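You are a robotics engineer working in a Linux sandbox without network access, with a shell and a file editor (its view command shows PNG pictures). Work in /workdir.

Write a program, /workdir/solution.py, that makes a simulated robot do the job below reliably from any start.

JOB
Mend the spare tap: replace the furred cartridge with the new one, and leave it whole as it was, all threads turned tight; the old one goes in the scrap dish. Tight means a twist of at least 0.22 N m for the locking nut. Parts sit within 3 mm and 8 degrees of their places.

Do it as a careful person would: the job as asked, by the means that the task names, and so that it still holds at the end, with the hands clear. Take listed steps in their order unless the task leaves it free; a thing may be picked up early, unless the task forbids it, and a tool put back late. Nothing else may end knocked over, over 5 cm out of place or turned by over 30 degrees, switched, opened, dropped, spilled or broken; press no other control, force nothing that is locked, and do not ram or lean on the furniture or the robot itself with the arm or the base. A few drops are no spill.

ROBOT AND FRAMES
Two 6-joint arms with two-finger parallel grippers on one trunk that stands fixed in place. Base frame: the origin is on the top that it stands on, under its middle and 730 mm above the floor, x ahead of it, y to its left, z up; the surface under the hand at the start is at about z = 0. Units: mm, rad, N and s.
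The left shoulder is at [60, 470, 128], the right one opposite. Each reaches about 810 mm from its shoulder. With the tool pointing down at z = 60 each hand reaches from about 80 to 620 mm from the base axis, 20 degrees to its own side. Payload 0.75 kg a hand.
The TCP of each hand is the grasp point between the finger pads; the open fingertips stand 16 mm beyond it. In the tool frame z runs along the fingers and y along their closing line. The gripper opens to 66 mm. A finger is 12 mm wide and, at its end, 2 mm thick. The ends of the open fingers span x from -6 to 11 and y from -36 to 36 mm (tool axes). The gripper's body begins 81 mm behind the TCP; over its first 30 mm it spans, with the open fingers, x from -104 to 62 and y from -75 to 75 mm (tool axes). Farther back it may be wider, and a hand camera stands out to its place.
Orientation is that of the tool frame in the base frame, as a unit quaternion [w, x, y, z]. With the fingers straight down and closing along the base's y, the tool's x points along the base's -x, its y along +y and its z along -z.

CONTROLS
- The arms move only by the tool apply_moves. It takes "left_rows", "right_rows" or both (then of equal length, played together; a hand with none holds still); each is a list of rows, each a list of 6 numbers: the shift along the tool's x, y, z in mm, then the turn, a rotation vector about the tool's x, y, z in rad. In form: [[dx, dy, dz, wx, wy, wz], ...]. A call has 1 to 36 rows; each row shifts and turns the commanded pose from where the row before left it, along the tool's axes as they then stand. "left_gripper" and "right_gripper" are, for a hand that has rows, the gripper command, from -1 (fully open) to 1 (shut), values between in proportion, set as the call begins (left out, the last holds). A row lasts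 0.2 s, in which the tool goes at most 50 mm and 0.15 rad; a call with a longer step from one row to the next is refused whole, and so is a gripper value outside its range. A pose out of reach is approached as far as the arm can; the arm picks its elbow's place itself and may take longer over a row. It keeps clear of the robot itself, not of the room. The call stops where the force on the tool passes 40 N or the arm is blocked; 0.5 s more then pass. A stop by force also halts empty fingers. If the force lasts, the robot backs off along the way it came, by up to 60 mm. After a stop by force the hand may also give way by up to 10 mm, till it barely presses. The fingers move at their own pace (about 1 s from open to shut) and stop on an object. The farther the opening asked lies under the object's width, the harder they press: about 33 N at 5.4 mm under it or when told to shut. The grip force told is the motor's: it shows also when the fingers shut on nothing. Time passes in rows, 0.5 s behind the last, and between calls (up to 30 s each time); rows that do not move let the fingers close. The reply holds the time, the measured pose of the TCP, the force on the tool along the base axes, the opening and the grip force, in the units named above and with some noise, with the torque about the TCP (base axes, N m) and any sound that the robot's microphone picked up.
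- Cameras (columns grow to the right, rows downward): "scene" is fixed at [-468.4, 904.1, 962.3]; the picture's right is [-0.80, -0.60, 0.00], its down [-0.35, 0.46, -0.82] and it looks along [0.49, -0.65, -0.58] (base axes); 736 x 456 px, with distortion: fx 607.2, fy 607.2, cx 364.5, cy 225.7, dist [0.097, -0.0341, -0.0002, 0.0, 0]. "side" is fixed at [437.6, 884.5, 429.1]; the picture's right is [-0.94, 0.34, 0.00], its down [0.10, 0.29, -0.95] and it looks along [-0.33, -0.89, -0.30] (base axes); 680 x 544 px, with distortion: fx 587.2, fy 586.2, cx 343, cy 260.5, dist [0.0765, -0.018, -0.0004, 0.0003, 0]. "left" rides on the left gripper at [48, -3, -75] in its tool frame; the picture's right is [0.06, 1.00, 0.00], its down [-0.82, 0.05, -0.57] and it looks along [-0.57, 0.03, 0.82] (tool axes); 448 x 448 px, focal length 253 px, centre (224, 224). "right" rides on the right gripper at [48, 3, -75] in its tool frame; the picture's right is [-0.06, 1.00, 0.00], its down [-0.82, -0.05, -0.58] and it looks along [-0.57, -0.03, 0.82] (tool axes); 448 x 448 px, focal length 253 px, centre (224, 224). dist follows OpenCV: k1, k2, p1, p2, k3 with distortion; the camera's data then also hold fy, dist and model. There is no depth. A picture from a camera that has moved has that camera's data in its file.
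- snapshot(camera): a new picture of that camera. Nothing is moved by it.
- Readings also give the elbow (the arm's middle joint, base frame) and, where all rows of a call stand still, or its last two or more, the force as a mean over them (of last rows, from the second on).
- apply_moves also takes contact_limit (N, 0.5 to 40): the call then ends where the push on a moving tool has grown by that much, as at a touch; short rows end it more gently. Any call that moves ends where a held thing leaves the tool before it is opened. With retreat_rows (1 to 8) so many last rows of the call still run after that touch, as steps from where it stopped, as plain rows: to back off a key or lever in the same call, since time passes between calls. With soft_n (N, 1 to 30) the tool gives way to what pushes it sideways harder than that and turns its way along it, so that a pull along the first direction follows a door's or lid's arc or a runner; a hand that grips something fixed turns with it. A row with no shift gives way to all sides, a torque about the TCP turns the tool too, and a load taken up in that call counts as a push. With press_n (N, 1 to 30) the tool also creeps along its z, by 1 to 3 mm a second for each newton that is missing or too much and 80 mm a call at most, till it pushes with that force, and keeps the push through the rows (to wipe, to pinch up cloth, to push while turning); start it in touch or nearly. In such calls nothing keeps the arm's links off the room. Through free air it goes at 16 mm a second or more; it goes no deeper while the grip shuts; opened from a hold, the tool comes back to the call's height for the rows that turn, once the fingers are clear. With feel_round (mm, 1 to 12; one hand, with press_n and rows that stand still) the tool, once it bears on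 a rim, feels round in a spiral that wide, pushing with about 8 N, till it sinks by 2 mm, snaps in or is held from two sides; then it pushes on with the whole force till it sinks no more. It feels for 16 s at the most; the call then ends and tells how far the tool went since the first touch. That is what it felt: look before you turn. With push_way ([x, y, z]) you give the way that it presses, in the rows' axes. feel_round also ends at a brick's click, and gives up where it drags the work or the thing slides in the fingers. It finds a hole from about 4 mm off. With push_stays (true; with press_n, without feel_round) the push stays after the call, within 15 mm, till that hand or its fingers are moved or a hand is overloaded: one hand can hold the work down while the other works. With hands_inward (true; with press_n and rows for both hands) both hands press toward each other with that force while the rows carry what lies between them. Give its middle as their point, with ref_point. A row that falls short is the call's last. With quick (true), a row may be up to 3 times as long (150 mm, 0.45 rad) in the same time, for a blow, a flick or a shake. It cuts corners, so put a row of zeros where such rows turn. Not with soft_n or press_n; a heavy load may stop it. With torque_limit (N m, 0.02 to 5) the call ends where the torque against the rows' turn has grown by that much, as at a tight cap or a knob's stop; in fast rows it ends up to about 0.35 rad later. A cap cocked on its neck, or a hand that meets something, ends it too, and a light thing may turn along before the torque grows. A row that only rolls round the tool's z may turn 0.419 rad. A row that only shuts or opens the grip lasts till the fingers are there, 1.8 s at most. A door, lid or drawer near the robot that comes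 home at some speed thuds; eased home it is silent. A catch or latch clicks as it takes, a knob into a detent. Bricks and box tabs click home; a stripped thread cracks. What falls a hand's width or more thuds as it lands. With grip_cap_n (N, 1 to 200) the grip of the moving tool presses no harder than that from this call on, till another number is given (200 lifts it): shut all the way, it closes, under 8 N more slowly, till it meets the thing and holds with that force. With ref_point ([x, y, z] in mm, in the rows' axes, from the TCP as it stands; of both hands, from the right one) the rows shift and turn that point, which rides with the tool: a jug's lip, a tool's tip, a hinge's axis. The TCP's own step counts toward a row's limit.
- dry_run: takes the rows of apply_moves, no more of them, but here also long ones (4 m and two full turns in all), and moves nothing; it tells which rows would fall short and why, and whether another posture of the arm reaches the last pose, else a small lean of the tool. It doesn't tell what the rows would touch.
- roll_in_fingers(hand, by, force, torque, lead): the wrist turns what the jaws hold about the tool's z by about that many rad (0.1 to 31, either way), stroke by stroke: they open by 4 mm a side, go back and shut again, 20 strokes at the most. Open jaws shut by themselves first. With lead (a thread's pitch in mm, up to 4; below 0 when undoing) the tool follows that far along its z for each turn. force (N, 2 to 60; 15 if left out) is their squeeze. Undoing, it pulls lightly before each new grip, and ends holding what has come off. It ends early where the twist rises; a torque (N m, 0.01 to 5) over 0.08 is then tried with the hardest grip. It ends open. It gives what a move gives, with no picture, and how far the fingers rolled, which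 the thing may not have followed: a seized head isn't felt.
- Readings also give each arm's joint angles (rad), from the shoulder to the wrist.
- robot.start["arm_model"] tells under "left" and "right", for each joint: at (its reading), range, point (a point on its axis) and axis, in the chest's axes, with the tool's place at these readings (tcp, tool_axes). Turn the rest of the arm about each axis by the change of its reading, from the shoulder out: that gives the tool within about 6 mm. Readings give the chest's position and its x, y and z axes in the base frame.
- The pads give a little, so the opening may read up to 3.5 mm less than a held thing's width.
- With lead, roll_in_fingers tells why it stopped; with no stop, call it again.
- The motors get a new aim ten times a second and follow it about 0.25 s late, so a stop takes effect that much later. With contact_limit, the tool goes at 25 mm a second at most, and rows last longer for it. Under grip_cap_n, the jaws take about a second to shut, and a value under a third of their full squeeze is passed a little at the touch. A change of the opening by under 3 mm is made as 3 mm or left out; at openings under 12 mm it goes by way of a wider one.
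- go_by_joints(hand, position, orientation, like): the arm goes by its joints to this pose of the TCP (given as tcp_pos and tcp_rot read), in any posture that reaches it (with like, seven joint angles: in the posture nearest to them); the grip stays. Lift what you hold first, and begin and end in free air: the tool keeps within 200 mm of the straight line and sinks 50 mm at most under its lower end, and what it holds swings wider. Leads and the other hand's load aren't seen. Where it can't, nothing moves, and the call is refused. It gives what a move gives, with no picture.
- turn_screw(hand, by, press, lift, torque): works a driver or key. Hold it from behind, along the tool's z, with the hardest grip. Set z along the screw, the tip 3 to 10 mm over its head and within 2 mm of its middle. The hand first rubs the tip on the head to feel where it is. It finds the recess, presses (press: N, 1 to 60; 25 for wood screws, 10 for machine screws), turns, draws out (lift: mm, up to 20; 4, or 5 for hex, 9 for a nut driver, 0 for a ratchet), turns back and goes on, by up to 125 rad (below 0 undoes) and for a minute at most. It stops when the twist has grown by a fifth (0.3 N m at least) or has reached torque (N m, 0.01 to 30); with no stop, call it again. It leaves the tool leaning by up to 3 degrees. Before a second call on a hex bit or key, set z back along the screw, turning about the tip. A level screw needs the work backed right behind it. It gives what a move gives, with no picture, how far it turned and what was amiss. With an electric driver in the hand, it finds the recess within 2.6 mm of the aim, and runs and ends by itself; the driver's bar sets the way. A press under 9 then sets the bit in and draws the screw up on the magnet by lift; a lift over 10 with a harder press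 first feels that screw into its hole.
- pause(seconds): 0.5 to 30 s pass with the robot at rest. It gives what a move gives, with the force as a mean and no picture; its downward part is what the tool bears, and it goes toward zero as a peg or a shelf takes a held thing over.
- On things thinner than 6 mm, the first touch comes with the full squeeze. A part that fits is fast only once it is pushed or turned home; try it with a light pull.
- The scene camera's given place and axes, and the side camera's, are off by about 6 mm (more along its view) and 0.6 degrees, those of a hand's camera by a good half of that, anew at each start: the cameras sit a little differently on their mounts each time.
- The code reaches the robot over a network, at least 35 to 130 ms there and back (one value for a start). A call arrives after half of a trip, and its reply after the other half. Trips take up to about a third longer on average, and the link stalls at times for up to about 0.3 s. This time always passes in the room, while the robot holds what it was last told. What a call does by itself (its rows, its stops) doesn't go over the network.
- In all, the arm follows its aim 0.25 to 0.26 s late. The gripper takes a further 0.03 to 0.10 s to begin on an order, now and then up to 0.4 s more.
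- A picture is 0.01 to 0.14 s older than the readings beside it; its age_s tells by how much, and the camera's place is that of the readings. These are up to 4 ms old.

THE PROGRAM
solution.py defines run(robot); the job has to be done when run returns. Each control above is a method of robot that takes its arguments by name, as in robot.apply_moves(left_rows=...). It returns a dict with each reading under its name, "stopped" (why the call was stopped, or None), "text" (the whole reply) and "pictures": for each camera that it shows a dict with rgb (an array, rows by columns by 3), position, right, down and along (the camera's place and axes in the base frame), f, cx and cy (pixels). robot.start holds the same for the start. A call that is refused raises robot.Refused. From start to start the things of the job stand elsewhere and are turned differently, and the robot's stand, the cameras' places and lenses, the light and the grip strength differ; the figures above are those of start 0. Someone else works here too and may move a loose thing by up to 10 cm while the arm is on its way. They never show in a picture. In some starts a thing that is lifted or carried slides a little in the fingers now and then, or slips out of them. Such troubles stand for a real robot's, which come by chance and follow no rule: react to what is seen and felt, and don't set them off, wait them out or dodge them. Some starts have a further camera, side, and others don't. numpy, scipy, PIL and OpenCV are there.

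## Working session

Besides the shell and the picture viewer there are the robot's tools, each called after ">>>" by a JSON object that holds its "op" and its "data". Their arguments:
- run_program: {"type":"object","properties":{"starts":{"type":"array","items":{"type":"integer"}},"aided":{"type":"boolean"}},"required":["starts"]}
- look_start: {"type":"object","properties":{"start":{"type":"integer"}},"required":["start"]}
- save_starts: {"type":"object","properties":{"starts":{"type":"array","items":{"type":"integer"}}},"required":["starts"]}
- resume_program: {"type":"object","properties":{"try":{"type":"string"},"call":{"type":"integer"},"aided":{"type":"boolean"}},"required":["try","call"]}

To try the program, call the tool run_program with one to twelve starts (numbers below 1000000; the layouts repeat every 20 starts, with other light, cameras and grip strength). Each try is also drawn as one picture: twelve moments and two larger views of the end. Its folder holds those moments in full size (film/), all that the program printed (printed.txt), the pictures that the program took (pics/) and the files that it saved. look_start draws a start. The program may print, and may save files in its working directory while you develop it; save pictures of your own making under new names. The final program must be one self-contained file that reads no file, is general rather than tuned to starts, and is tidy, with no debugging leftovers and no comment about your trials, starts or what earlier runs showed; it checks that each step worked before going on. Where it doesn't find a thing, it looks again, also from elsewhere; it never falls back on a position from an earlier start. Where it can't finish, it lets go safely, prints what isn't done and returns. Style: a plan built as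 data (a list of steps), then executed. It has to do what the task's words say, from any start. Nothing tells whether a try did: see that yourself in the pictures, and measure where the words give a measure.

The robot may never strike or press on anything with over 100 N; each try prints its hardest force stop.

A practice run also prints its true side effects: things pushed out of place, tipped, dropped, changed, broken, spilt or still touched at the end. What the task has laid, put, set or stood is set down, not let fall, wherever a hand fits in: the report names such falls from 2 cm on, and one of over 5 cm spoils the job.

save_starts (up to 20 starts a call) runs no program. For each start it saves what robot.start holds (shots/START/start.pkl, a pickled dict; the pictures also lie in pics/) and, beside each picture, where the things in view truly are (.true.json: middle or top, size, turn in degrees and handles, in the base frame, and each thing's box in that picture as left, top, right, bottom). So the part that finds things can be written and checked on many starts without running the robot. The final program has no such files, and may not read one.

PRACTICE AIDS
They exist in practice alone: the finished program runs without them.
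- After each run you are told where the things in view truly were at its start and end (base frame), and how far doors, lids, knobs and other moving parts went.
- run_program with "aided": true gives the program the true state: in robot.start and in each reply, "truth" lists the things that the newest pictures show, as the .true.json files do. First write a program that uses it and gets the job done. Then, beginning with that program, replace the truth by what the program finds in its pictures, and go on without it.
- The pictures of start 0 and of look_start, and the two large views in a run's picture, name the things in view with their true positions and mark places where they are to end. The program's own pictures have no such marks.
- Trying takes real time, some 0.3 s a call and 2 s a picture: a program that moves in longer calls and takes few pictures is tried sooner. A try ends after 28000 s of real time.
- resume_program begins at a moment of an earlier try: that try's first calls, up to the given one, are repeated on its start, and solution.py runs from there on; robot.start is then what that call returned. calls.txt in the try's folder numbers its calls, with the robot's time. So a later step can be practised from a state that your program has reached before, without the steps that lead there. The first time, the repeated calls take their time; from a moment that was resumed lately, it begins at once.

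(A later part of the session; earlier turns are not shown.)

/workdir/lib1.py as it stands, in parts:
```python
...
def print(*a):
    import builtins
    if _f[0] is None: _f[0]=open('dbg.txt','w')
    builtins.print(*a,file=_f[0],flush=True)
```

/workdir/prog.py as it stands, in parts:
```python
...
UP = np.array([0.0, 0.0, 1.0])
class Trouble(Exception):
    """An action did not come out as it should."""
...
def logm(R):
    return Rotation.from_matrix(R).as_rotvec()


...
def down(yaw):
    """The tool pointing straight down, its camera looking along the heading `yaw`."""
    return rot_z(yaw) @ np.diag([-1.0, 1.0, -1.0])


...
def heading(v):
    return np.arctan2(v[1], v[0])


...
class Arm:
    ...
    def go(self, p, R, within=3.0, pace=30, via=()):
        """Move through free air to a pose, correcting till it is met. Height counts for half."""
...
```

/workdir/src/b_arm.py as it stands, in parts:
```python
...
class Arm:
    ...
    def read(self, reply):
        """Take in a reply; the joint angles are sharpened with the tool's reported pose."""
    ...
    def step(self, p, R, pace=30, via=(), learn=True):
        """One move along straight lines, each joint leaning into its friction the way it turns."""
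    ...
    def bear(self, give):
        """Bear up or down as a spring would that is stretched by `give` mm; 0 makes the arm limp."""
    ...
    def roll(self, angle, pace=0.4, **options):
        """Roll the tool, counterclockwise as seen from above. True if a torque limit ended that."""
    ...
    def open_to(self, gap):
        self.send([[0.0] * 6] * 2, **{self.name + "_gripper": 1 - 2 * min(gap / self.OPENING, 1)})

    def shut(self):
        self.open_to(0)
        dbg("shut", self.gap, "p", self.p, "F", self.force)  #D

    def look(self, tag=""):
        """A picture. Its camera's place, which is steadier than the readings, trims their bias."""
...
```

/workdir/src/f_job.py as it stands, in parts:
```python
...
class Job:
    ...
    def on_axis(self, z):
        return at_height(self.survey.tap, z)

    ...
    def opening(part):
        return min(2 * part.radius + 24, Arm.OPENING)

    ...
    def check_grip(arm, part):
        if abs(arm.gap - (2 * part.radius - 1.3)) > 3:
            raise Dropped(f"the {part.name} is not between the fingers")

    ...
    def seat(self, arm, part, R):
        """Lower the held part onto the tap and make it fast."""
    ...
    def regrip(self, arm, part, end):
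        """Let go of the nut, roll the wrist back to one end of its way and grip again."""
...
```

```bash
cd /workdir && cat src/f_job.py src/g_stub.py src/h_plan.py t_full.py build.py dev.py off.py e.sh show.py
```

```text
# ---------------------------------------------------------------- the job

# Calibration views: back and to the left of the tap, height, the wrist's roll, its two leans (degrees).
SURVEY_VIEWS = [(30, 0, 270, 0, 15, 0), (0, 0, 230, 75, 0, 0), (0, 0, 230, 160, 0, 0), (40, 30, 240, 100, -15, -15),
                (0, 0, 230, -75, 0, 0), (0, 0, 230, -160, 0, 0), (40, -30, 240, -100, -15, 15)]
DISH_FLOOR, DISH_RIM = 19.0, 37.0
TIGHT_READING = 0.37
STROKE = radians(160)


def hand_points(gap):
    """Points on the hand's outside, in the tool frame."""
    fingers = [(x * (1 + (16 - z) / 100), side * (gap / 2 + 3 + 0.42 * (16 - z)), z)
               for x in (-7, 11) for side in (-1, 1) for z in (16, 0, -20, -40, -60, -80)]
    body = [(x, y, -81) for x in np.linspace(-104, 62, 7) for y in np.linspace(-75, 75, 7)]
    return np.array(fingers + body + [(x, y, -65) for x in (40, 75) for y in (-22, 22)], float)


def clearance(points, obstacles):
    """Least distance of points from obstacles, each a segment with a radius that stands up to a top."""
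    least = np.inf
    for a, b, radius, top in obstacles:
        along, offset = (b - a)[:2], points[:, :2] - a[:2]
        share = np.clip(offset @ along / max(along @ along, 1e-9), 0, 1)
        aside = norm(offset - share[:, None] * along, axis=1) - radius
        least = min(least, np.maximum(aside, points[:, 2] - top).min())
    return least


class Job:
    def __init__(self, robot):
        self.arms = [Arm(robot, name) for name in ("left", "right")]
        self.parts = make_parts()
        self.survey = self.dish = self.active = None

    # -- what stands where

    def on_axis(self, z):
        return at_height(self.survey.tap, z)

    def seated(self, part):
        """The pose of a part on the tap."""
        return self.on_axis(part.seat), rot_z(self.survey.tap[2])

    def tap_top(self):
        return max([131.0] + [part.seat + part.height for part in self.parts.values() if part.where == "tap"])

    def obstacles(self, but=None, tap=True):
        mast = np.zeros(3)
        found = [(mast, mast, 55, 1000)]
        if tap:
            ends = placed(self.survey.tap, [(0, 0, 0), (0, 115, 0), (-30, -45, 0), (-30, 55, 0), (30, -45, 0), (30, 55, 0)])
            found += [(ends[0], ends[0], 27, self.tap_top()), (ends[0], ends[1], 14, 115),
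                      (ends[2], ends[3], 36, PLATE[5]), (ends[4], ends[5], 36, PLATE[5])]
        if self.dish is not None:
            found.append((self.dish, self.dish, 65, DISH_RIM))
        for part in self.parts.values():
            if part is not but and part.where in ("board", "dish"):
                top = part.foot[2] + part.height
                found.append((part.foot, part.foot, part.radius, top))
                found.append((part.foot, part.foot + part.R[:, 1] * part.handle, 12, top))
        return found

    def travel_height(self, a, b, hang):
        """The height at which the TCP may go from a to b with something that hangs so far under it."""
        near_tap = clearance(self.on_axis(0)[None], [(a, b, 0, 1000)]) < 170
        return (self.tap_top() if near_tap else 115.0) + hang + 9

    def room(self, arm, part, foot, yaw, where):
        """The clearance of the hand that holds a part at `foot`; -inf where it cannot get there."""
        p, R = foot + part.hold * UP, down(yaw)
        above = at_height(p, self.travel_height(p, p, max(part.hold, 16)))
        if not (arm.reaches(p, R) and arm.reaches(above, R)):
            return -np.inf
        return clearance(p + hand_points(self.opening(part)) @ R.T, self.obstacles(part, tap=where != "tap"))

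    @staticmethod
    def opening(part):
        return min(2 * part.radius + 24, Arm.OPENING)

    # -- moving about

    def rest(self, arm):
        """Bring a hand up and in front of its own shoulder."""
        p = at_height(arm.shoulder, 300) + [200, -60 * np.sign(arm.shoulder[1]), 0]
        arm.go(p, down(0), 25, 40, self.way_to(arm, p, down(0)))
        self.active = None if self.active is arm else self.active

    def engage(self, arm):
        """Make this the only hand over the board."""
        if self.active not in (None, arm):
            self.rest(self.active)
        self.active = arm

    def way_to(self, arm, p, R):
        """The corners of the way up, across and down to a pose."""
        if norm((p - arm.p)[:2]) < 12 and norm(logm(R @ arm.R.T)) < 0.3:
            return []
        z = self.travel_height(arm.p, p, 16 if arm.held is None else max(arm.held.hold, 16))
        return [(at_height(at, z), turned) for at, turned in ((arm.p, arm.R), (p, R)) if at[2] < z - 4]

    def travel(self, arm, p, R, within=3.0):
        self.engage(arm)
        arm.go(p, R, within, via=self.way_to(arm, p, R))

    def view_of_tap(self, arm, back, left, z, roll, pitch, lean):
        """A calibration pose, drawn back toward the shoulder as far as the arm needs."""
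        outward = unit(self.on_axis(0) - at_height(arm.shoulder, 0))
        aside = np.cross(UP, outward)
        R = expm(radians(pitch) * aside + radians(lean) * outward) @ down(heading(outward) + radians(roll))
        for further in range(0, 300, 15):
            p = self.on_axis(z) - (back + further) * outward + left * aside
            if arm.reaches(p, R):
                return p, R
        raise Trouble("the tap is out of reach")

    # -- the steps

    def measure(self):
        """Find the board and the tap, and calibrate both arms on them."""
        shots, tap, board = {}, None, None
        for x, y, pitch in ((240, 140, 12), (300, 140, 8), (190, 240, 0)):
            for arm in self.arms:
                arm.go(np.array([x, y * np.sign(arm.shoulder[1]), 310]), down(0) @ expm([0, radians(pitch), 0]), 25, 40)
                shots[arm] = arm.look("overview")
            tap, board = find_rectangle(shots.values(), PLATE, -1), find_rectangle(shots.values(), BOARD, 1)
            if tap is not None and board is not None:
                break
        else:
            raise Trouble("the tap is not to be seen")
        self.arms.sort(key=lambda arm: norm(arm.shoulder[:2] - tap[:2]))
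        self.survey = Survey(tap, board)
        self.active = self.arms[1]
        for arm in self.arms:
            self.engage(arm)
            self.survey.add(shots[arm])
            good = 0
            for view in SURVEY_VIEWS:
                arm.go(*self.view_of_tap(arm, *view), within=25, pace=40)
                good += self.survey.add(arm.look("survey"))
            if good < len(SURVEY_VIEWS) - 2:
                raise Trouble("the tap's edges are not clear in the pictures")
        self.find_loose_things()

    def take_off(self, name):
        """Take a part off the tap and set it down on the board."""
        self.bring(self.parts[name], "board")

    def scrap(self, name):
        self.bring(self.parts[name], "dish")

    def fit(self, name):
        self.bring(self.parts[name], "tap")

    def stand_clear(self):
        for arm in self.arms:
            self.rest(arm)

    # -- carrying a part

    def bring(self, part, goal):
        """Bring a part to its goal with one hand, or else by way of the board with both."""
        for _ in range(4):
            if part.where == goal:
                return
            arm, grip, stop, foot, yaw = self.route(part, goal)
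            dbg("ROUTE", part.name, part.where, "->", stop, arm.name, np.degrees(grip), foot, np.degrees(yaw))  #D
            self.pick(arm, part, grip)
            self.put(arm, part, stop, foot, yaw)
        if part.where != goal:
            raise Trouble(f"the {part.name} does not get there")

    def route(self, part, goal):
        """The hand, its yaw on the part, and where and how turned it will leave the part."""
        if part.where == "tap":
            part.foot, part.R = self.seated(part)
        holds = [(min(self.room(arm, part, part.foot, part.yaw + grip, part.where), 8), arm, grip)
                 for arm in self.arms for grip in radians(part.grips)]
        holds = [hold for hold in sorted(holds, key=lambda hold: -hold[0]) if hold[0] > 0]
        for _, arm, grip in holds:
            end = self.spot(part, grip, [arm]) if goal == "board" else self.end_pose(arm, part, grip, goal)
            if end is not None:
                return (arm, grip, goal) + end
        for _, arm, grip in holds[:1]:
            end = self.spot(part, grip, self.arms)
            if end is not None:
                return (arm, grip, "board") + end
        raise Trouble(f"the {part.name} is out of reach")

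    def end_pose(self, arm, part, grip, goal):
        if goal == "tap":
            ends = [(self.on_axis(part.seat), self.survey.tap[2])]
        else:
            ends = [(at_height(self.dish, DISH_FLOOR), yaw - grip) for yaw in radians(ANY_SIDE)]
        return next((end for end in ends if self.room(arm, part, end[0], end[1] + grip, goal) > 0), None)

    def spot(self, part, grip, arms):
        """The free place on the board, within reach of these arms, that is nearest to the tap."""
        yaw, obstacles = self.survey.tap[2], self.obstacles(part)
        spots = placed(self.survey.board, [(x, y, BOARD_TOP) for x in range(-75, 76, 15) for y in range(-260, 261, 10)])
        for foot in sorted(spots, key=lambda foot: norm(foot[:2] - self.survey.tap[:2])):
            body = foot + np.linspace(0, part.handle, 4)[:, None] * rot_z(yaw)[:, 1]
            on_board = np.abs((body - at_height(self.survey.board, 0)) @ rot_z(self.survey.board[2]))[:, 1].max() < 280
            if on_board and clearance(body, [o[:3] + (1000,) for o in obstacles]) > part.radius + 35 \
                    and all(self.room(arm, part, foot, yaw + grip, "board") > 15 for arm in arms):
                return foot, yaw
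        return None

    def pick(self, arm, part, grip):
        """Look at a part, grip it, free it and lift it."""
        on_tap = part.where == "tap"
        self.engage(arm)
        arm.open_to(self.opening(part))
        for _ in range(4):
            before = part.foot
            self.travel(arm, part.foot + (part.height + 30) * UP, down(part.yaw + grip), 1.5)
            self.sight(part, arm.look("above " + part.name))
            if norm(part.foot - before) < 12:
                break
        p, R = part.foot + part.hold * UP, down(part.yaw + grip)
        arm.go(p, R, 0.8, pace=12, via=[(part.foot + (part.height + 24) * UP, R)])
        if part.joint == "thread" and on_tap:
            arm.roll(self.stroke(arm, -1))
        arm.look("around " + part.name)  #D
        arm.shut()
        self.check_grip(arm, part)
        arm.held, part.where = part, "hand"
        if on_tap and part.joint == "thread":
            self.unscrew(arm, part)
        p, R = arm.p, arm.R
        if on_tap:
            p, R = self.on_axis(p[2]), down(heading(-R[:, 0]))
            arm.go(p + 12 * UP, R, 4, pace=3)
        arm.go(at_height(p, self.travel_height(p, p, max(part.hold, 16))), R, 5, pace=8 if on_tap else 25)
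        self.check_grip(arm, part)
        self.grasp = np.array([0, 0, part.hold]), down(grip).T

    @staticmethod
    def check_grip(arm, part):
        if abs(arm.gap - (2 * part.radius - 1.3)) > 3:
            raise Dropped(f"the {part.name} is not between the fingers")

    def holding(self, foot, R):
        """The tool's pose that brings the held part to a pose."""
        offset, turn = self.grasp
        tool = R @ turn.T
        return foot - tool @ offset, tool

    def put(self, arm, part, goal, foot, yaw):
        """Carry the held part to its goal, look how it sits in the hand, seat it and let go."""
        R = rot_z(yaw)
        if goal == "tap" and part.joint == "thread":
            R = down(heading(foot - arm.shoulder) + STROKE) @ self.grasp[1]
        self.travel(arm, *self.holding(at_height(foot, self.tap_top() + 9 if goal == "tap" else foot[2] + 45), R))
        self.sight_held(arm, part, arm.look("held " + part.name))
        if goal == "tap":
            self.seat(arm, part, R)
        else:
            arm.go(*self.holding(foot + 5 * UP, R), 2, pace=15)
            arm.step(*self.holding(foot - UP, R), pace=2, learn=False)
            dbg("down", arm.p + arm.R @ self.grasp[0], arm.force)  #D
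        arm.open_to(self.opening(part))
        part.foot, part.R = (self.on_axis(part.seat) if goal == "tap" else foot), R
        arm.held, part.where = None, goal
        arm.go(at_height(arm.p, part.foot[2] + part.height + 30), down(heading(-arm.R[:, 0])), 4, pace=12)
        self.sight(part, arm.look("left " + part.name))

    # -- at the tap

    def seat(self, arm, part, R):
        """Lower the held part onto the tap and make it fast."""
        def at(z):
            return self.holding(self.on_axis(z), R)

        arm.go(*at(self.tap_top() + 4), 0.8, pace=6)
        arm.go(*at(part.entry + 4), 0.5, pace=5)
        arm.look("entry " + part.name)  #D
        rests = part.seat + (4.5 if part.joint == "thread" else 0)
        for z in np.linspace(part.entry, rests, int((part.entry - rests) / 7) + 2)[1:]:
            arm.step(*at(z), pace=2, learn=False)
            dbg("lower", z, arm.p - at(z)[0], arm.force)  #D
        arm.heard = ""
        for give in (-4, -8, -12, -16, -20) if part.joint == "push" else (-2.5,):
            arm.bear(give)
            short = arm.p[2] - at(rests)[0][2]
            if short > 3.5 and give < -4 or "snap" in arm.heard:
                break
        arm.bear(0)
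        dbg("short", short)  #D
        if short > 3.5 or part.joint == "push" and "snap" not in arm.heard:
            raise Trouble(f"the {part.name} does not go home")
        if part.joint == "thread":
            self.screw(arm, part)

    @staticmethod
    def stroke(arm, end):
        """The roll that is left to the counterclockwise (+1) or clockwise (-1) end of the wrist's way."""
        return end * STROKE - arm.q[5] * np.sign(arm.chain.state(arm.q)[2][5, 2])

    def regrip(self, arm, part, end):
        """Let go of the nut, roll the wrist back to one end of its way and grip again."""
        arm.open_to(self.opening(part))
        arm.roll(self.stroke(arm, end))
        p, R = self.on_axis(arm.p[2]), down(heading(-arm.R[:, 0]))
        if norm(arm.p - p) > 1.3 or norm(logm(R @ arm.R.T)) > 0.015:
            arm.go(p, R, 1.0)
        arm.shut()
        self.check_grip(arm, part)

    def unscrew(self, arm, part):
        """Turn the nut, stroke by stroke, till a light pull lifts it."""
        for _ in range(8):
            arm.roll(0.5, pace=0.1)
            arm.roll(self.stroke(arm, 1), pace=0.3)
            z = arm.p[2]
            dbg("stroke", arm.p, arm.gap, arm.twist)  #D
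            arm.step(self.on_axis(z + 9), down(heading(-arm.R[:, 0])), pace=4, learn=False)
            dbg("pull", arm.p[2] - z, arm.force)  #D
            if arm.p[2] - z > 3.5:
                return
            self.regrip(arm, part, -1)
        raise Trouble("the nut does not come off")

    def screw(self, arm, part):
        """Turn the nut down, stroke by stroke, and then in small steps till it is tight."""
        for stroke in range(7):
            arm.bear(-1.5)
            stopped = arm.roll(self.stroke(arm, -1), pace=0.25 if stroke < 2 else 0.1, torque_limit=0.15)
            dbg("stroke", arm.p, arm.gap, arm.twist, stopped, np.degrees(arm.q[5]))  #D
            arm.bear(0)
            if stopped:
                break
            self.regrip(arm, part, 1)
        else:
            raise Trouble("the nut does not get tight")
        if self.stroke(arm, -1) > -radians(25):
            self.regrip(arm, part, 0)
        for _ in range(9):
            arm.roll(-radians(2.5), pace=0.03)
            dbg("tighten", arm.twist, arm.p, arm.gap)  #D
            if arm.twist > TIGHT_READING:
                arm.bear(0)
                return
        raise Trouble("the nut does not get tight")

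    # -- stubs
    NAMES = {"lever": "tap lever", "dome": "dome cover", "nut": "locking nut", "old cartridge": "furred cartridge", "new cartridge": "new cartridge"}

    def from_truth(self, t, part=None):
        if not hasattr(self, "t0"): self.t0 = np.array(LAST["dome cover"]["centre"]) * [1, 1, 0]; self.tap0 = self.survey.tap.copy()
        R = rot_z(radians(t["yaw"] + 90)); c = np.array(t["centre"], float); c[2] = t["foot_top_z"][0]
        if part is not None and part.handle: c -= R[:, 1] * 33.5
        if part is not None and part.joint == "key": c += R[:, 0] * 0.8
        return placed(self.tap0, c - self.t0), rot_z(self.tap0[2]) @ R

    def find_loose_things(self):
        part = self.parts["new cartridge"]
        part.foot, part.R = self.from_truth(LAST["new cartridge"], part); part.where = "board"
        self.dish = self.from_truth(LAST["scrap dish"])[0]

    def sight(self, part, shot):
        t = shot.truth.get(self.NAMES[part.name], LAST[self.NAMES[part.name]])
        foot, R = self.from_truth(t, part)
        dbg("SIGHT", shot.index, shot.tag, foot - part.foot, np.degrees(wrap(heading(R[:, 0]) - part.yaw)).round(1), "tilt", t["tilt"])
        if t["tilt"] > 10: raise SystemError("tipped")
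        if part.where != "tap":
            part.foot = foot
            if part.joint == "key" or part.handle: part.R = R
        self.dish = self.from_truth(LAST["scrap dish"])[0]

    def sight_held(self, arm, part, shot):
        t = shot.truth[self.NAMES[part.name]]
        foot, R = self.from_truth(t, part)
        offset = arm.R.T @ (foot - arm.p); turn = np.degrees(wrap(heading(R[:, 0]) - heading((arm.R @ self.grasp[1])[:, 0])))
        dbg("HELD", shot.index, shot.tag, offset - self.grasp[0], turn.round(1), "tilt", t["tilt"], arm.gap)
        d = offset - self.grasp[0]; d[np.abs(d) < 1.5] = 0
        self.grasp = self.grasp[0] + d, (arm.R.T @ rot_z(radians(turn)) @ arm.R @ self.grasp[1] if part.joint == "key" or part.handle else self.grasp[1])


# ---------------------------------------------------------------- the plan

PLAN = [("find the tap and calibrate the arms", Job.measure, ()),
        ("take the lever off", Job.take_off, ("lever",)),
        ("take the dome off", Job.take_off, ("dome",)),
        ("unscrew the locking nut", Job.take_off, ("nut",)),
        ("put the old cartridge in the scrap dish", Job.scrap, ("old cartridge",)),
        ("fit the new cartridge", Job.fit, ("new cartridge",)),
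        ("screw the locking nut on tight", Job.fit, ("nut",)),
        ("press the dome on", Job.fit, ("dome",)),
        ("press the lever on", Job.fit, ("lever",)),
        ("take the hands away", Job.stand_clear, ())]
import traceback,time
def run(robot):
    job=Job(robot); t0=time.time()
    try:
        for text,action,args in PLAN:
          for attempt in range(3):
            dbg('=====',text,robot._n-1,round(time.time()-t0))
            try:
                action(job,*args); break
            except Dropped as e:
                arm=job.active; part=job.parts[args[0]]; print('DROP',text,arm.time,arm.p); dbg('DROP',arm.p,traceback.format_exc()[-900:])
                arm.held=None; arm.open_to(66); arm.look('dropped')
                p=at_height(arm.p,max(arm.p[2],200)); arm.go(p,down(heading(-arm.R[:,0])),10); arm.look('dropped')
                T=things(robot.snapshot(camera='scene')['truth']); LAST.update(T); t=LAST[job.NAMES[part.name]]; print(t); dbg(t)
                part.foot,part.R=job.from_truth(t,part)
                if t['tilt']>10:
                    for y in(0,60,-60):
                        p=at_height(part.foot,200)
                        for a in job.arms:
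                            if a.reaches(p,down(radians(y))): job.travel(a,p,down(radians(y)),10); a.look('lying'); break
                    raise
                part.where='tap' if part.foot[2]>100 else 'board'
    except Exception as e:
        dbg(traceback.format_exc()); print('FAILED',text,repr(e))
        job.active.look('fail')
    finally: dump(robot,tap=job.survey and job.survey.tap,board=job.survey and job.survey.board)
import sys,glob,re
src=''.join(open(f).read() for f in sorted(glob.glob('/workdir/src/[a-y]_*.py')))
mode=sys.argv[1] if len(sys.argv)>1 else 'dev'
if mode=='final':
    out=''.join(l for l in src.splitlines(True) if not l.rstrip().endswith('#D'))
    out=re.sub(r'look\((?:"[^"]*"|tag|self, tag="")\)',lambda m:'look(self)' if 'self' in m.group(0) else 'look()',out)
    open('/workdir/solution.py','w').write(out.rstrip()+'\n')
else:
    head='import sys; sys.path.insert(0,"/workdir")\nfrom dev import *\n'
    open('/workdir/prog.py','w').write(head+src)
    tail=open(sys.argv[2]).read() if len(sys.argv)>2 else ''
    open('/workdir/solution.py','w').write('import sys; sys.path.insert(0,"/workdir")\nfrom prog import *\nimport prog\n'+tail)
import pickle, numpy as np, cv2
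np.set_printoptions(precision=1,suppress=True,linewidth=250)
_f=[None]; LOG=[]; LAST={}
def dbg(*a):
    if _f[0] is None: _f[0]=open('dbg.txt','w')
    print(*a,file=_f[0],flush=True)
def things(T):
    if T is None: return {}
    return {t['name']:t for t in (T if isinstance(T,list) else T['things']) if 'centre' in t}
def log_shot(sh,reply,tag):
    sh.truth=things(reply.get('truth')); LAST.update(sh.truth); sh.index=len(LOG); sh.tag=tag
    a=sh.arm
    LOG.append(dict(tag=tag,hand=a.name,rgb=sh.rgb,q=sh.q,f=sh.f,c=sh.centre,gap=sh.gap,truth=sh.truth,errors=a.errors.copy(),time=a.time,held=getattr(a.held,'name',None),call=a.robot._n-1))
def dump(robot,**k):
    st={n:v for n,v in robot.start.items() if n!='pictures'}
    pickle.dump(dict(start=st,log=LOG,steps=STEPS,**k),open('log.pkl','wb'))
STEPS=[]
def log_step(a,postures,aims,way,learn):
    STEPS.append(dict(hand=a.name,t=a.time,q0=postures[0],goal=postures[-1],aim=aims[-1],way=way.copy(),q=a.q.copy(),lag=a.lag.copy(),learn=learn,n=len(aims),held=getattr(a.held,'name',None),bias=a.bias.copy(),prev=postures[-2]))
import sys; sys.path.insert(0,'/workdir')
import dev; dev._f[0]=open('/tmp/dbg.txt','w')
from prog import *
import prog, glob, time
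from mont import mont
class Fake: pass
def load(run):
    D=pickle.load(open(glob.glob('/workdir/runs/'+run+'/log.pkl')[0],'rb'))
    r=Fake(); r.start=D['start']; arms={n:Arm(r,n) for n in('left','right')}; shots=[]
    for i,e in enumerate(D['log']):
        s=Shot(arms[e['hand']],e['rgb'],e['f'],e['c'],e['q'],e['gap']); s.truth=e['truth']; s.tag=e['tag']; s.index=i; s.e=e; shots.append(s)
        arms[e['hand']].errors=e['errors']
    return arms,shots,D
def resurvey(arms,shots):
    for a in arms.values(): a.errors=np.zeros(15)
    ov=[s for s in shots if s.tag=='overview']
    tap=find_rectangle(ov,PLATE,-1); board=find_rectangle(ov,BOARD,1); S=Survey(tap,board)
    for a in sorted(arms.values(),key=lambda a:norm(a.shoulder[:2]-tap[:2])):
        for s in shots:
            if s.arm is a and s.tag in('overview','survey'): S.add(s)
    return S
def free_cam(S,v):
    c0=v['shot'].camera()
    def cam(x): return Camera(c0.p+x[:3],expm(x[3:])@c0.R,c0.f,c0.centre)
    def m(x):
        c=cam(x); r=[edge_misses(c,S.tap,S.board,v['edges'])]; w=[np.full(len(r[0]),.1)]
        if v['dots'] is not None: r.append((c.project(placed(S.tap,LEVER_DOTS+LEVER_SEAT*UP))-v['dots']).ravel()); w.append(np.full(4,1.))
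        return np.concatenate(r),np.concatenate(w)
    x=np.zeros(6)
    for sc in(2,.7,.3): x=robust_fit(m,x,np.zeros(6),np.array([5,5,5,.03,.03,.03]),sc)
    return x,cam(x),m(x)[0]
#!/bin/bash
for d in runs/$1*; do echo "## $d"; grep -Ev "${2:-^[lr] t|^survey|^rect}" $d/dbg.txt | cut -c1-${3:-170}; done
import sys,pickle,cv2,numpy as np
from mont import mont
run=sys.argv[1]; D=pickle.load(open(run+'/log.pkl','rb'))['log']
idx=eval(sys.argv[2]) if len(sys.argv)>2 else range(len(D))
cols=int(sys.argv[3]) if len(sys.argv)>3 else 4
crop=eval(sys.argv[4]) if len(sys.argv)>4 else (0,448,0,320)
sc=float(sys.argv[5]) if len(sys.argv)>5 else 1
ims=[]
for i in idx:
    e=D[i]; im=e['rgb'][crop[2]:crop[3],crop[0]:crop[1],::-1].copy()
    im=cv2.resize(im,None,fx=sc,fy=sc,interpolation=cv2.INTER_CUBIC)
    cv2.putText(im,f"{i%len(D)} {e['tag']}",(3,14),0,0.5,(0,255,255),1); ims.append(im)
mont(ims,cols,'v/a.png')
```

```bash
cd /workdir; ls runs; ./e.sh 018_start2 '^[lr] t|^survey|^rect' 150 | head -150
```

```text
002_start0
003_start0
004_start0
004_start1
005_start0
005_start1
006_start0
007_start0
008_start0
009_start0
010_start0
011_start0
012_start0
013_start0
014_start0
015_start1
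015_start10
015_start15
015_start2
015_start7
015_start8
016_start15
017_start2
018_start1
018_start10
018_start2
018_start7
## runs/018_start2
===== find the tap and calibrate the arms 0 0
===== take the lever off 34 51
ROUTE lever tap -> board left -90.0 [264.   41.3  15. ] -0.7413116033793685
SIGHT 16 above lever [0.  0.5 0. ] 0.0 tilt 0
shut 40.1 p [138.1  43.3 180.9] F [ 0.6  0.4 -0.4]
   heard pop 93.7
HELD 18 held lever [0.6 0.1 2.5] -0.1 tilt 1 40.1
down [263.8  42.6  14. ] [-0.1  1.8 -1.5]
SIGHT 19 left lever [-1.   1.7  0. ] -1.0 tilt 0
===== take the dome off 54 75
ROUTE dome tap -> board left 0.0 [236.2 201.7  15. ] -0.7413116033793685
SIGHT 20 above dome [0. 0. 0.] 0.0 tilt 0
shut 49.7 p [138.9  43.2 152.3] F [-1.2 -0.3 -0.7]
   heard pop 124.4
HELD 22 held dome [0.2 0.2 1.3] -0.4 tilt 1 49.7
down [235.1 201.1  15.6] [ 3.7 -5.   6.3]
SIGHT 23 left dome [-1.5 -0.8  0. ] 0.0 tilt 0
===== unscrew the locking nut 73 100
ROUTE nut tap -> board left 0.0 [147.  262.9  15. ] -0.7413116033793685
SIGHT 24 above nut [0. 0. 0.] 0.0 tilt 0
shut 44.4 p [138.7  42.8 147.7] F [ 0.7 -9.4  6.6]
stroke [138.2  42.6 148.8] 44.4 -0.04
pull 2.3999152121154452 [ -1.7   8.9 -17. ]
shut 44.6 p [138.6  42.7 156.7] F [ 0.2 -3.6  0.6]
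stroke [138.1  42.5 157.8] 44.4 -0.03
pull 3.690109649350177 [ -1.2   3.8 -14.1]
STOP stopped in row 3 (left hand): the held thing left the tool; the commanded pose is now the measured one 183.6
DROP [138.6  42.9 192.5] elf.pick(arm, part, grip)
    ~~~~~~~~~^^^^^^^^^^^^^^^^^
  File "/workdir/prog.py", line 845, in pick
    arm.go(at_height(p, self.travel_height(p, p, max(part.hold, 16))), R, 5, pace=8 if on_tap else 25)
    ~~~~~~^^^^^^^^^^^^^^^^^^^^^^^^^^^^^^^^^^^^^^^^^^^^^^^^^^^^^^^^^^^^^^^^^^^^^^^^^^^^^^^^^^^^^^^^^^^^
  File "/workdir/prog.py", line 317, in go
    self.step(p, R, pace, via)
    ~~~~~~~~~^^^^^^^^^^^^^^^^^
  File "/workdir/prog.py", line 303, in step
    self.play(aims + aims[-1:] * 2 + [postures[-1] + self.lag[:, 0]])
    ~~~~~~~~~^^^^^^^^^^^^^^^^^^^^^^^^^^^^^^^^^^^^^^^^^^^^^^^^^^^^^^^^
  File "/workdir/prog.py", line 271, in play
    if self.send(rows[first:first + 36], **options):
       ~~~~~~~~~^^^^^^^^^^^^^^^^^^^^^^^^^^^^^^^^^^^
  File "/workdir/prog.py", line 255, in send
    raise Dropped("the part slipped out of the fingers")
prog.Dropped: the part slipped out of the fingers

{'name': 'locking nut', 'centre': [145.0, 45.0, 139.0], 'size': [44.0, 44.0, 28.0], 'yaw': -149.0, 'tilt': 0, 'foot_top_z': [126.0, 153.0]}
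===== unscrew the locking nut 100 144
ROUTE nut tap -> board left 0.0 [147.  262.9  15. ] -0.7413116033793685
SIGHT 28 above nut [0. 0. 3.] -59.0 tilt 0
shut 43.7 p [138.5  42.7 147.6] F [ 0.5 -5.5 -0.4]
stroke [138.1  42.8 148.6] 43.7 -0.02
pull 3.4026101555900823 [ -2.7   8.2 -16.3]
shut 43.9 p [138.4  43.3 156.5] F [ 0.7 -3.7  0.5]
stroke [138.6  43.1 157.1] 43.9 0.01
pull 8.836838343455156 [-1.   0.8 -2.2]
HELD 30 held nut [0.4 0.6 4.8] 137.8 tilt 0 43.9
down [146.8 262.8  15.6] [ 0.2 -5.8 -1.1]
SIGHT 31 left nut [0.5 0.1 0. ] 137.0 tilt 0
===== put the old cartridge in the scrap dish 127 207
ROUTE old cartridge tap -> dish right 0.0 [ 135.7 -176.8   19. ] 0.0
SIGHT 32 above old cartridge [-0.2 -0.1  0. ] -4.0 tilt 0
shut 28.6 p [139.1  42.7 150.4] F [-2.2 -8.1  0.1]
HELD 34 held old cartridge [ 0.9 -0.1 -2.5] -3.6 tilt 2 28.6
down [ 135.4 -176.1   19.2] [ 1.5  1.6 -1. ]
SIGHT 35 left old cartridge [-0.2  1.   0. ] -0.7 tilt 0
===== fit the new cartridge 151 233
ROUTE new cartridge board -> tap right 29.999999999999996 [138.6  43.1 111. ] -0.7413116033793685
SIGHT 36 above new cartridge [0. 0. 0.] 0.0 tilt 0
shut 28.3 p [112.2 -98.   56.9] F [1.3 5.7 1.5]
HELD 38 held new cartridge [-1.3  0.9  2. ] -0.3 tilt 0 28.3
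lower 124.33333333333333 [-1.1  0.1  3.1] [-1.  -2.7 -1.2]
lower 117.66666666666667 [-1.2  0.   1.4] [ -3.6 -16.4  -9. ]
lower 111.0 [-1.2  0.3 -0.7] [ 1.  14.5  8. ]
bear -2.5 at [137.3  43.3 153. ] F [ 1.3 14.7 15.8] gap 28.3
bear 0 at [137.4  43.1 153.1] F [ -1.4 -13.2  -7.4] gap 28.3
short -1.0794384727446413
SIGHT 40 left new cartridge [-0.2  1.   0. ] 0.0 tilt 0
===== screw the locking nut on tight 187 274
ROUTE nut board -> tap left 0.0 [138.6  43.1 123. ] -0.7413116033793685
SIGHT 41 above nut [0. 0. 0.] 137.0 tilt 0
shut 43.9 p [147.5 262.8  38. ] F [ 2.5 -5.   0.7]
HELD 43 held nut [ 0.3 -1.1  4.3] 135.8 tilt 2 43.7
lower 143.625 [ 0.1 -0.8  0.7] [ 1.3 -9.8  2.9]
lower 138.25 [ 0.   0.1 -0.5] [ 0.3  0.7 -4. ]
lower 132.875 [ 0.1 -0.5  0.6] [ 1.8 -6.4 -0.1]
lower 127.5 [ 0.1 -0.5  2.9] [ 0.6 -2.  -1.4]
bear -2.5 at [138.4  42.9 157.4] F [-0.6  7.7  3.1] gap 43.7
bear 0 at [138.3  43.1 157.5] F [-1.6  8.8 -6.1] gap 43.7
short 2.191069812242773
bear -1.5 at [138.3  43.3 157.5] F [-0.4  5.2 -1.5] gap 43.7
stroke [138.   43.7 156.1] 43.7 -0.01 False -159.8043713198199
bear 0 at [137.8  43.9 156.3] F [-0.1 -1.4 -2.1] gap 43.7
shut 43.9 p [138.   42.8 157.5] F [-0.8 -0.4 -0.4]
bear -1.5 at [138.2  43.1 157.4] F [ 0.2 -1.3  3.8] gap 43.9
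stroke [138.3  42.9 156.7] 43.9 0.01 False -159.5141057230246
bear 0 at [138.3  42.9 156.7] F [ 0.1  4.9 -1.6] gap 43.9
shut 44.4 p [138.1  43.2 157.4] F [ 0.4 -4.5  0.8]
bear -1.5 at [138.1  43.2 157.4] F [-0.5 -0.5  3.3] gap 44.4
stroke [138.2  43.1 155.6] 44.4 0.06 False -159.61040938046517
bear 0 at [138.2  43.1 155.6] F [-1.4  2.1 -0.8] gap 44.4
shut 44.6 p [138.   43.3 155.9] F [ 0.7 -1.9 -0.9]
bear -1.5 at [138.1  43.2 156. ] F [-0.4  0.   3.9] gap 44.6
stroke [138.4  43.3 154. ] 44.4 0.07 False -159.51383196871853
bear 0 at [138.3  43.2 154.1] F [-1.6  7.5 -5.1] gap 44.4
shut 44.4 p [138.2  43.2 155.1] F [-2.2  7.2 -2.5]
bear -1.5 at [138.2  43.2 155.1] F [0.2 2.6 4.6] gap 44.4
STOP stopped in row 28 (left hand): the torque grew by the amount asked; the commanded pose is now the measured one 468.1
stroke [138.1  43.6 154.2] 44.4 -0.42 True 7.341383376316912
bear 0 at [138.2  43.6 154.3] F [-1.   7.4 -8.1] gap 44.4
tighten 0.32 [138.2  43.6 154.3] 44.4
tighten 0.43 [138.2  43.5 154.1] 44.4
bear 0 at [138.3  43.5 154.2] F [ 1.4  0.4 -0.8] gap 44.4
SIGHT 45 left nut [0. 0. 0.] 149.8 tilt 0
===== press the dome on 250 397
ROUTE dome board -> tap left 0.0 [138.6  43.1 119. ] -0.7413116033793685
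SIGHT 46 above dome [0. 0. 0.] 0.0 tilt 0
shut 49.7 p [234.9 200.5  47.7] F [ 2.7 -3.8  0.8]
HELD 48 held dome [-1.  -0.2  5.3] -0.2 tilt 3 49.7
lower 144.6 [ 0.7  0.5 -0.4] [-0.6  6.2 -5.1]
lower 138.2 [ 0.5  0.1 -0.3] [ 0.7 -2.5 -1. ]
lower 131.8 [0.2 0.8 0.2] [-0.7  0.1 -1.1]
lower 125.4 [-0.   1.   0.5] [-2.4  7.1 -5.6]
lower 119.0 [-0.   0.7  2. ] [ 0.3  2.  -2.4]
bear -4 at [138.8  43.8 158.7] F [-2.3  4.3  1.9] gap 49.7
bear -8 at [138.6  43.8 157.8] F [-0.8 -0.1  9.6] gap 49.7
bear -12 at [138.5  43.9 157.6] F [-0.4 -6.2 16.2] gap 49.7
bear -16 at [138.6  43.9 157.1] F [ 1.1 -7.1 20.7] gap 49.7
   heard snap 527.6
bear -20 at [138.1  43.7 156.3] F [  2.5 -14.4  24.6] gap 49.7
bear 0 at [138.   43.6 156.2] F [ -1.8   7.6 -11.6] gap 49.7
short -1.0657485252168897
SIGHT 50 left dome [0. 0. 0.] 0.0 tilt 0
===== press the lever on 287 441
ROUTE lever board -> tap left -90.0 [138.6  43.1 161. ] -0.7413116033793685
SIGHT 51 above lever [0. 0. 0.] 0.0 tilt 0
shut 40.1 p [263.2  43.1  33.6] F [-2.7  5.7 -0.6]
HELD 53 held lever [-1.4  0.1 -1.9] -0.1 tilt 0 40.1
lower 167.0 [-0.1  0.2  4. ] [ 0.4 -7.9  5.6]
lower 161.0 [0.  1.  9.3] [-0.5  2.4  7.5]
bear -4 at [138.3  45.1 185.5] F [ 0.4 -2.5  4. ] gap 40.1
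bear -8 at [138.2  45.  180.1] F [ 0.9 -5.   4.2] gap 40.1
bear -12 at [138.3  44.9 179.7] F [ 0.  -2.6 15. ] gap 40.1
   heard snap 576.0
bear -16 at [138.3  44.7 178.9] F [  2.  -12.4  18.8] gap 40.1
bear 0 at [138.2  44.5 178.6] F [-0.4 -2.4 -7.3] gap 40.1
short 0.32284159537425694
SIGHT 55 left lever [0.  0.5 0. ] 0.0 tilt 0
===== take the hands away 319 480
```

```bash
cd /workdir && for s in 1 7 10; do echo "## $s"; grep -E "HELD|STOP|=====|DROP|pull|shut|ROUTE|Trouble" runs/018_start$s/dbg.txt | cut -c1-130 | head -50; done; ls runs/018_start2; cat runs/018_start2/printed.txt | head
```

```text
## 1
===== find the tap and calibrate the arms 0 0
===== take the lever off 34 52
ROUTE lever tap -> board left -90.0 [372.4  42.   15. ] -0.4770178359541374
shut 40.0 p [247.4  43.1 180.1] F [ 2.2 -3.5  0.9]
HELD 18 held lever [1.  0.4 0.5] -0.1 tilt 0 40.0
===== take the dome off 56 80
ROUTE dome tap -> board left 0.0 [343.6 202.2  15. ] -0.4770178359541374
shut 49.6 p [247.4  43.5 153.6] F [ 0.3 -2.2  0.3]
HELD 22 held dome [-0.7  0.5  1.6] -0.3 tilt 0 49.6
===== unscrew the locking nut 73 103
ROUTE nut tap -> board left 0.0 [254.1 262.9  15. ] -0.4770178359541374
shut 43.8 p [247.4  43.3 147.3] F [ 1.2 -2.7 -0.3]
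pull 3.490455761312205 [ -4.9  11.1 -16.3]
shut 44.0 p [247.6  43.2 155.9] F [-2.7  4.6 -2.3]
pull 3.666651188472997 [-0.9  0.2 -8.8]
STOP stopped in row 4 (left hand): the held thing left the tool; the commanded pose is now the measured one 185.5
DROP [248.4  43.9 191.6] elf.pick(arm, part, grip)
===== unscrew the locking nut 98 150
ROUTE nut tap -> board left 0.0 [254.1 262.9  15. ] -0.4770178359541374
shut 44.0 p [247.7  43.2 146.9] F [ 1.  -2.7 -0.1]
pull 3.8454504461389547 [ -5.    8.4 -15.8]
STOP stopped in row 3 (left hand): the force on the tool passed its limit at 40 N (the readings are from after the stop); the comm
    raise Trouble(stopped)
prog.Trouble: stopped in row 3 (left hand): the force on the tool passed its limit at 40 N (the readings are from after the stop);
## 7
===== find the tap and calibrate the arms 0 0
===== take the lever off 34 52
ROUTE lever tap -> board left -90.0 [317.2  37.4  15. ] -1.2165619281534832
shut 40.0 p [192.2  40.4 180.1] F [-1.7  2.1  0. ]
HELD 18 held lever [-0.4 -0.1 -0.5] -0.2 tilt 1 40.0
===== take the dome off 53 76
ROUTE dome tap -> board left 0.0 [290.7 198.1  15. ] -1.2165619281534832
shut 49.6 p [192.6  40.2 152. ] F [ 0.4  0.  -0.3]
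HELD 22 held dome [-0.6 -0.5 -0.5] -0.2 tilt 1 49.6
===== unscrew the locking nut 69 99
ROUTE nut tap -> board left 0.0 [202. 260.  15.] -1.2165619281534832
shut 44.0 p [192.2  40.  146.5] F [ 1.  -3.7 -0.6]
pull 3.0647030456410107 [ -1.5   4.4 -13.8]
shut 44.3 p [192.   40.5 155.3] F [-0.2  1.9  0.7]
pull 1.4127313063616498 [ -1.6   1.9 -13.7]
shut 44.6 p [191.7  39.9 162.1] F [ 1.7 -6.5  0.3]
pull 2.9669352014769856 [ -1.3   5.5 -10.6]
shut 44.3 p [191.4  40.4 169.2] F [ 1.  -3.1 -1.1]
pull 6.923240435499565 [-1.2  6.6 -6.9]
STOP stopped in row 5 (left hand): the held thing left the tool; the commanded pose is now the measured one 214.0
DROP [194.4  99.9 206.8]  9 if goal == "tap" else foot[2] + 45), R))
===== unscrew the locking nut 108 193
ROUTE nut tap -> board left 0.0 [202. 260.  15.] -1.2165619281534832
shut 37.2 p [191.3  40.6 147.5] F [-0.3 -1.8 -0.3]
DROP [191.3  40.6 147.5] Traceback (most recent call last):
===== unscrew the locking nut 121 205
ROUTE nut tap -> board left 0.0 [202. 260.  15.] -1.2165619281534832
shut 37.2 p [191.3  40.4 146.4] F [ 0.8 -6.   0.6]
DROP [191.3  40.4 146.4] Traceback (most recent call last):
===== put the old cartridge in the scrap dish 134 218
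    raise Trouble(f"the {part.name} is out of reach")
prog.Trouble: the old cartridge is out of reach
## 10
===== find the tap and calibrate the arms 0 0
===== take the lever off 34 50
ROUTE lever tap -> board right -90.0 [317.6 -11.2  15. ] 0.5139813595311357
shut 40.8 p [193.  -51.4 181.2] F [2.3 5.9 0.5]
HELD 18 held lever [-1.1  0.5  0.2] -0.1 tilt 1 40.0
===== take the dome off 53 79
ROUTE dome tap -> board right 0.0 [ 274.2 -181.6   15. ] 0.5139813595311357
shut 49.6 p [193.8 -53.1 151.8] F [3.3 6.2 1.2]
HELD 22 held dome [-0.  -0.6 -0.5] 0.1 tilt 1 49.6
===== unscrew the locking nut 73 107
ROUTE nut tap -> board right 0.0 [ 320.  -261.2   15. ] 0.5139813595311357
shut 44.1 p [192.8 -53.8 146.3] F [-1.3 -0.8  0.3]
pull 1.6398186918097508 [ -3.3 -12.4 -16.2]
shut 43.9 p [192.4 -53.3 154. ] F [ 0.1 -0.4  0.3]
pull 1.1421132782728023 [ -2.4 -10.1 -16.6]
shut 43.8 p [190.8 -52.9 160.4] F [-1.8 -2.2 -0.1]
pull 2.0779696038120505 [ -3.2 -11.8 -18.3]
shut 43.4 p [191.5 -52.9 167.6] F [ 1.   3.7 -0.1]
pull 9.499431013174672 [ 1.   2.9 -0.6]
STOP stopped in row 12 (right hand): the held thing left the tool; the commanded pose is now the measured one 224.8
DROP [218.8 -94.1 207.9]  9 if goal == "tap" else foot[2] + 45), R))
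calls.txt
dbg.txt
film
film.png
log.pkl
pics
printed.txt
solution.py
DROP unscrew the locking nut 183.6 [138.6  42.9 192.5]
{'name': 'locking nut', 'centre': [145.0, 45.0, 139.0], 'size': [44.0, 44.0, 28.0], 'yaw': -149.0, 'tilt': 0, 'foot_top_z': [126.0, 153.0]}
```

```bash
cd /workdir && python3 - <<'EOF'
import re
s=open('src/f_job.py').read()
a=s.index('    def regrip(self'); b=s.index('        if self.stroke(arm, -1) > -radians(25):')
new='''    def regrip(self, arm, part, end, rise):
        """Let go of the nut, roll the wrist back to one end of its way and grip it `rise` over its seat."""
        arm.open_to(self.opening(part))
        arm.roll(self.stroke(arm, end))
        p, R = self.on_axis(part.seat + part.hold + np.clip(rise, 0, THREAD)), down(heading(-arm.R[:, 0]))
        if norm((arm.p - p) * [1, 1, 0.7]) > 1.3 or norm(logm(R @ arm.R.T)) > 0.015:
            arm.go(p, R, 1.0)
        arm.shut()
        self.check_grip(arm, part)

    def unscrew(self, arm, part):
        """Turn the nut, stroke by stroke, till a light pull lifts it."""
        arm.roll(0.5, pace=0.1)
        for stroke in range(1, 9):
            arm.roll(self.stroke(arm, 1), pace=0.3)
            dbg("stroke", arm.p, arm.gap, arm.twist)  #D
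            if stroke * STROKE_LEAD > THREAD:
                p, R = self.on_axis(arm.p[2]), down(heading(-arm.R[:, 0]))
                arm.step(p + 9 * UP, R, pace=4, learn=False)
                dbg("pull", arm.p[2] - p[2], arm.force)  #D
                if arm.p[2] - p[2] > 5.5:
                    return
                arm.step(p, R, pace=4, learn=False)
            self.regrip(arm, part, -1, stroke * STROKE_LEAD)
        raise Trouble("the nut does not come off")

    def screw(self, arm, part):
        """Turn the nut down, stroke by stroke, and then in small steps till it is tight."""
        for stroke in range(1, 8):
            arm.bear(-1.5)
            stopped = arm.roll(self.stroke(arm, -1), pace=0.25 if stroke < 3 else 0.1, torque_limit=0.15)
            dbg("stroke", arm.p, arm.gap, arm.twist, stopped, np.degrees(arm.q[5]))  #D
            arm.bear(0)
            if stopped:
                break
            self.regrip(arm, part, 1, THREAD - stroke * STROKE_LEAD)
        else:
            raise Trouble("the nut does not get tight")
'''
s=s[:a]+new+s[b:]
s=s.replace('self.regrip(arm, part, 0)','self.regrip(arm, part, 0, 0)')
s=s.replace('STROKE = radians(160)\n','STROKE = radians(160)\nTHREAD, STROKE_LEAD = 4.7, 1.33\n')
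s=s.replace('''        arm.held, part.where = part, "hand"
        if on_tap and part.joint == "thread":
            self.unscrew(arm, part)
''','''        arm.held, part.where = part, "hand"
        if on_tap and part.joint == "thread":
            self.unscrew(arm, part)
        arm.look("gripped " + part.name)  #D
''')
open('src/f_job.py','w').write(s)
s=open('t_full.py').read()
s=s.replace("dbg('DROP',arm.p,traceback.format_exc()[-900:])","dbg('DROP',arm.p,[f.name for f in traceback.extract_tb(e.__traceback__)])").replace("dbg(traceback.format_exc()); print","dbg(repr(e),[(f.name,f.lineno) for f in traceback.extract_tb(e.__traceback__)]); print")
s=s.replace("LAST.update(T); t=LAST[job.NAMES[part.name]]; print(t); dbg(t)","LAST.update(T); t=LAST[job.NAMES[part.name]]; dbg(t)")
open('t_full.py','w').write(s)
EOF
python3 build.py dev t_full.py; python3 -c "import solution"
```

```text
(no output)
```

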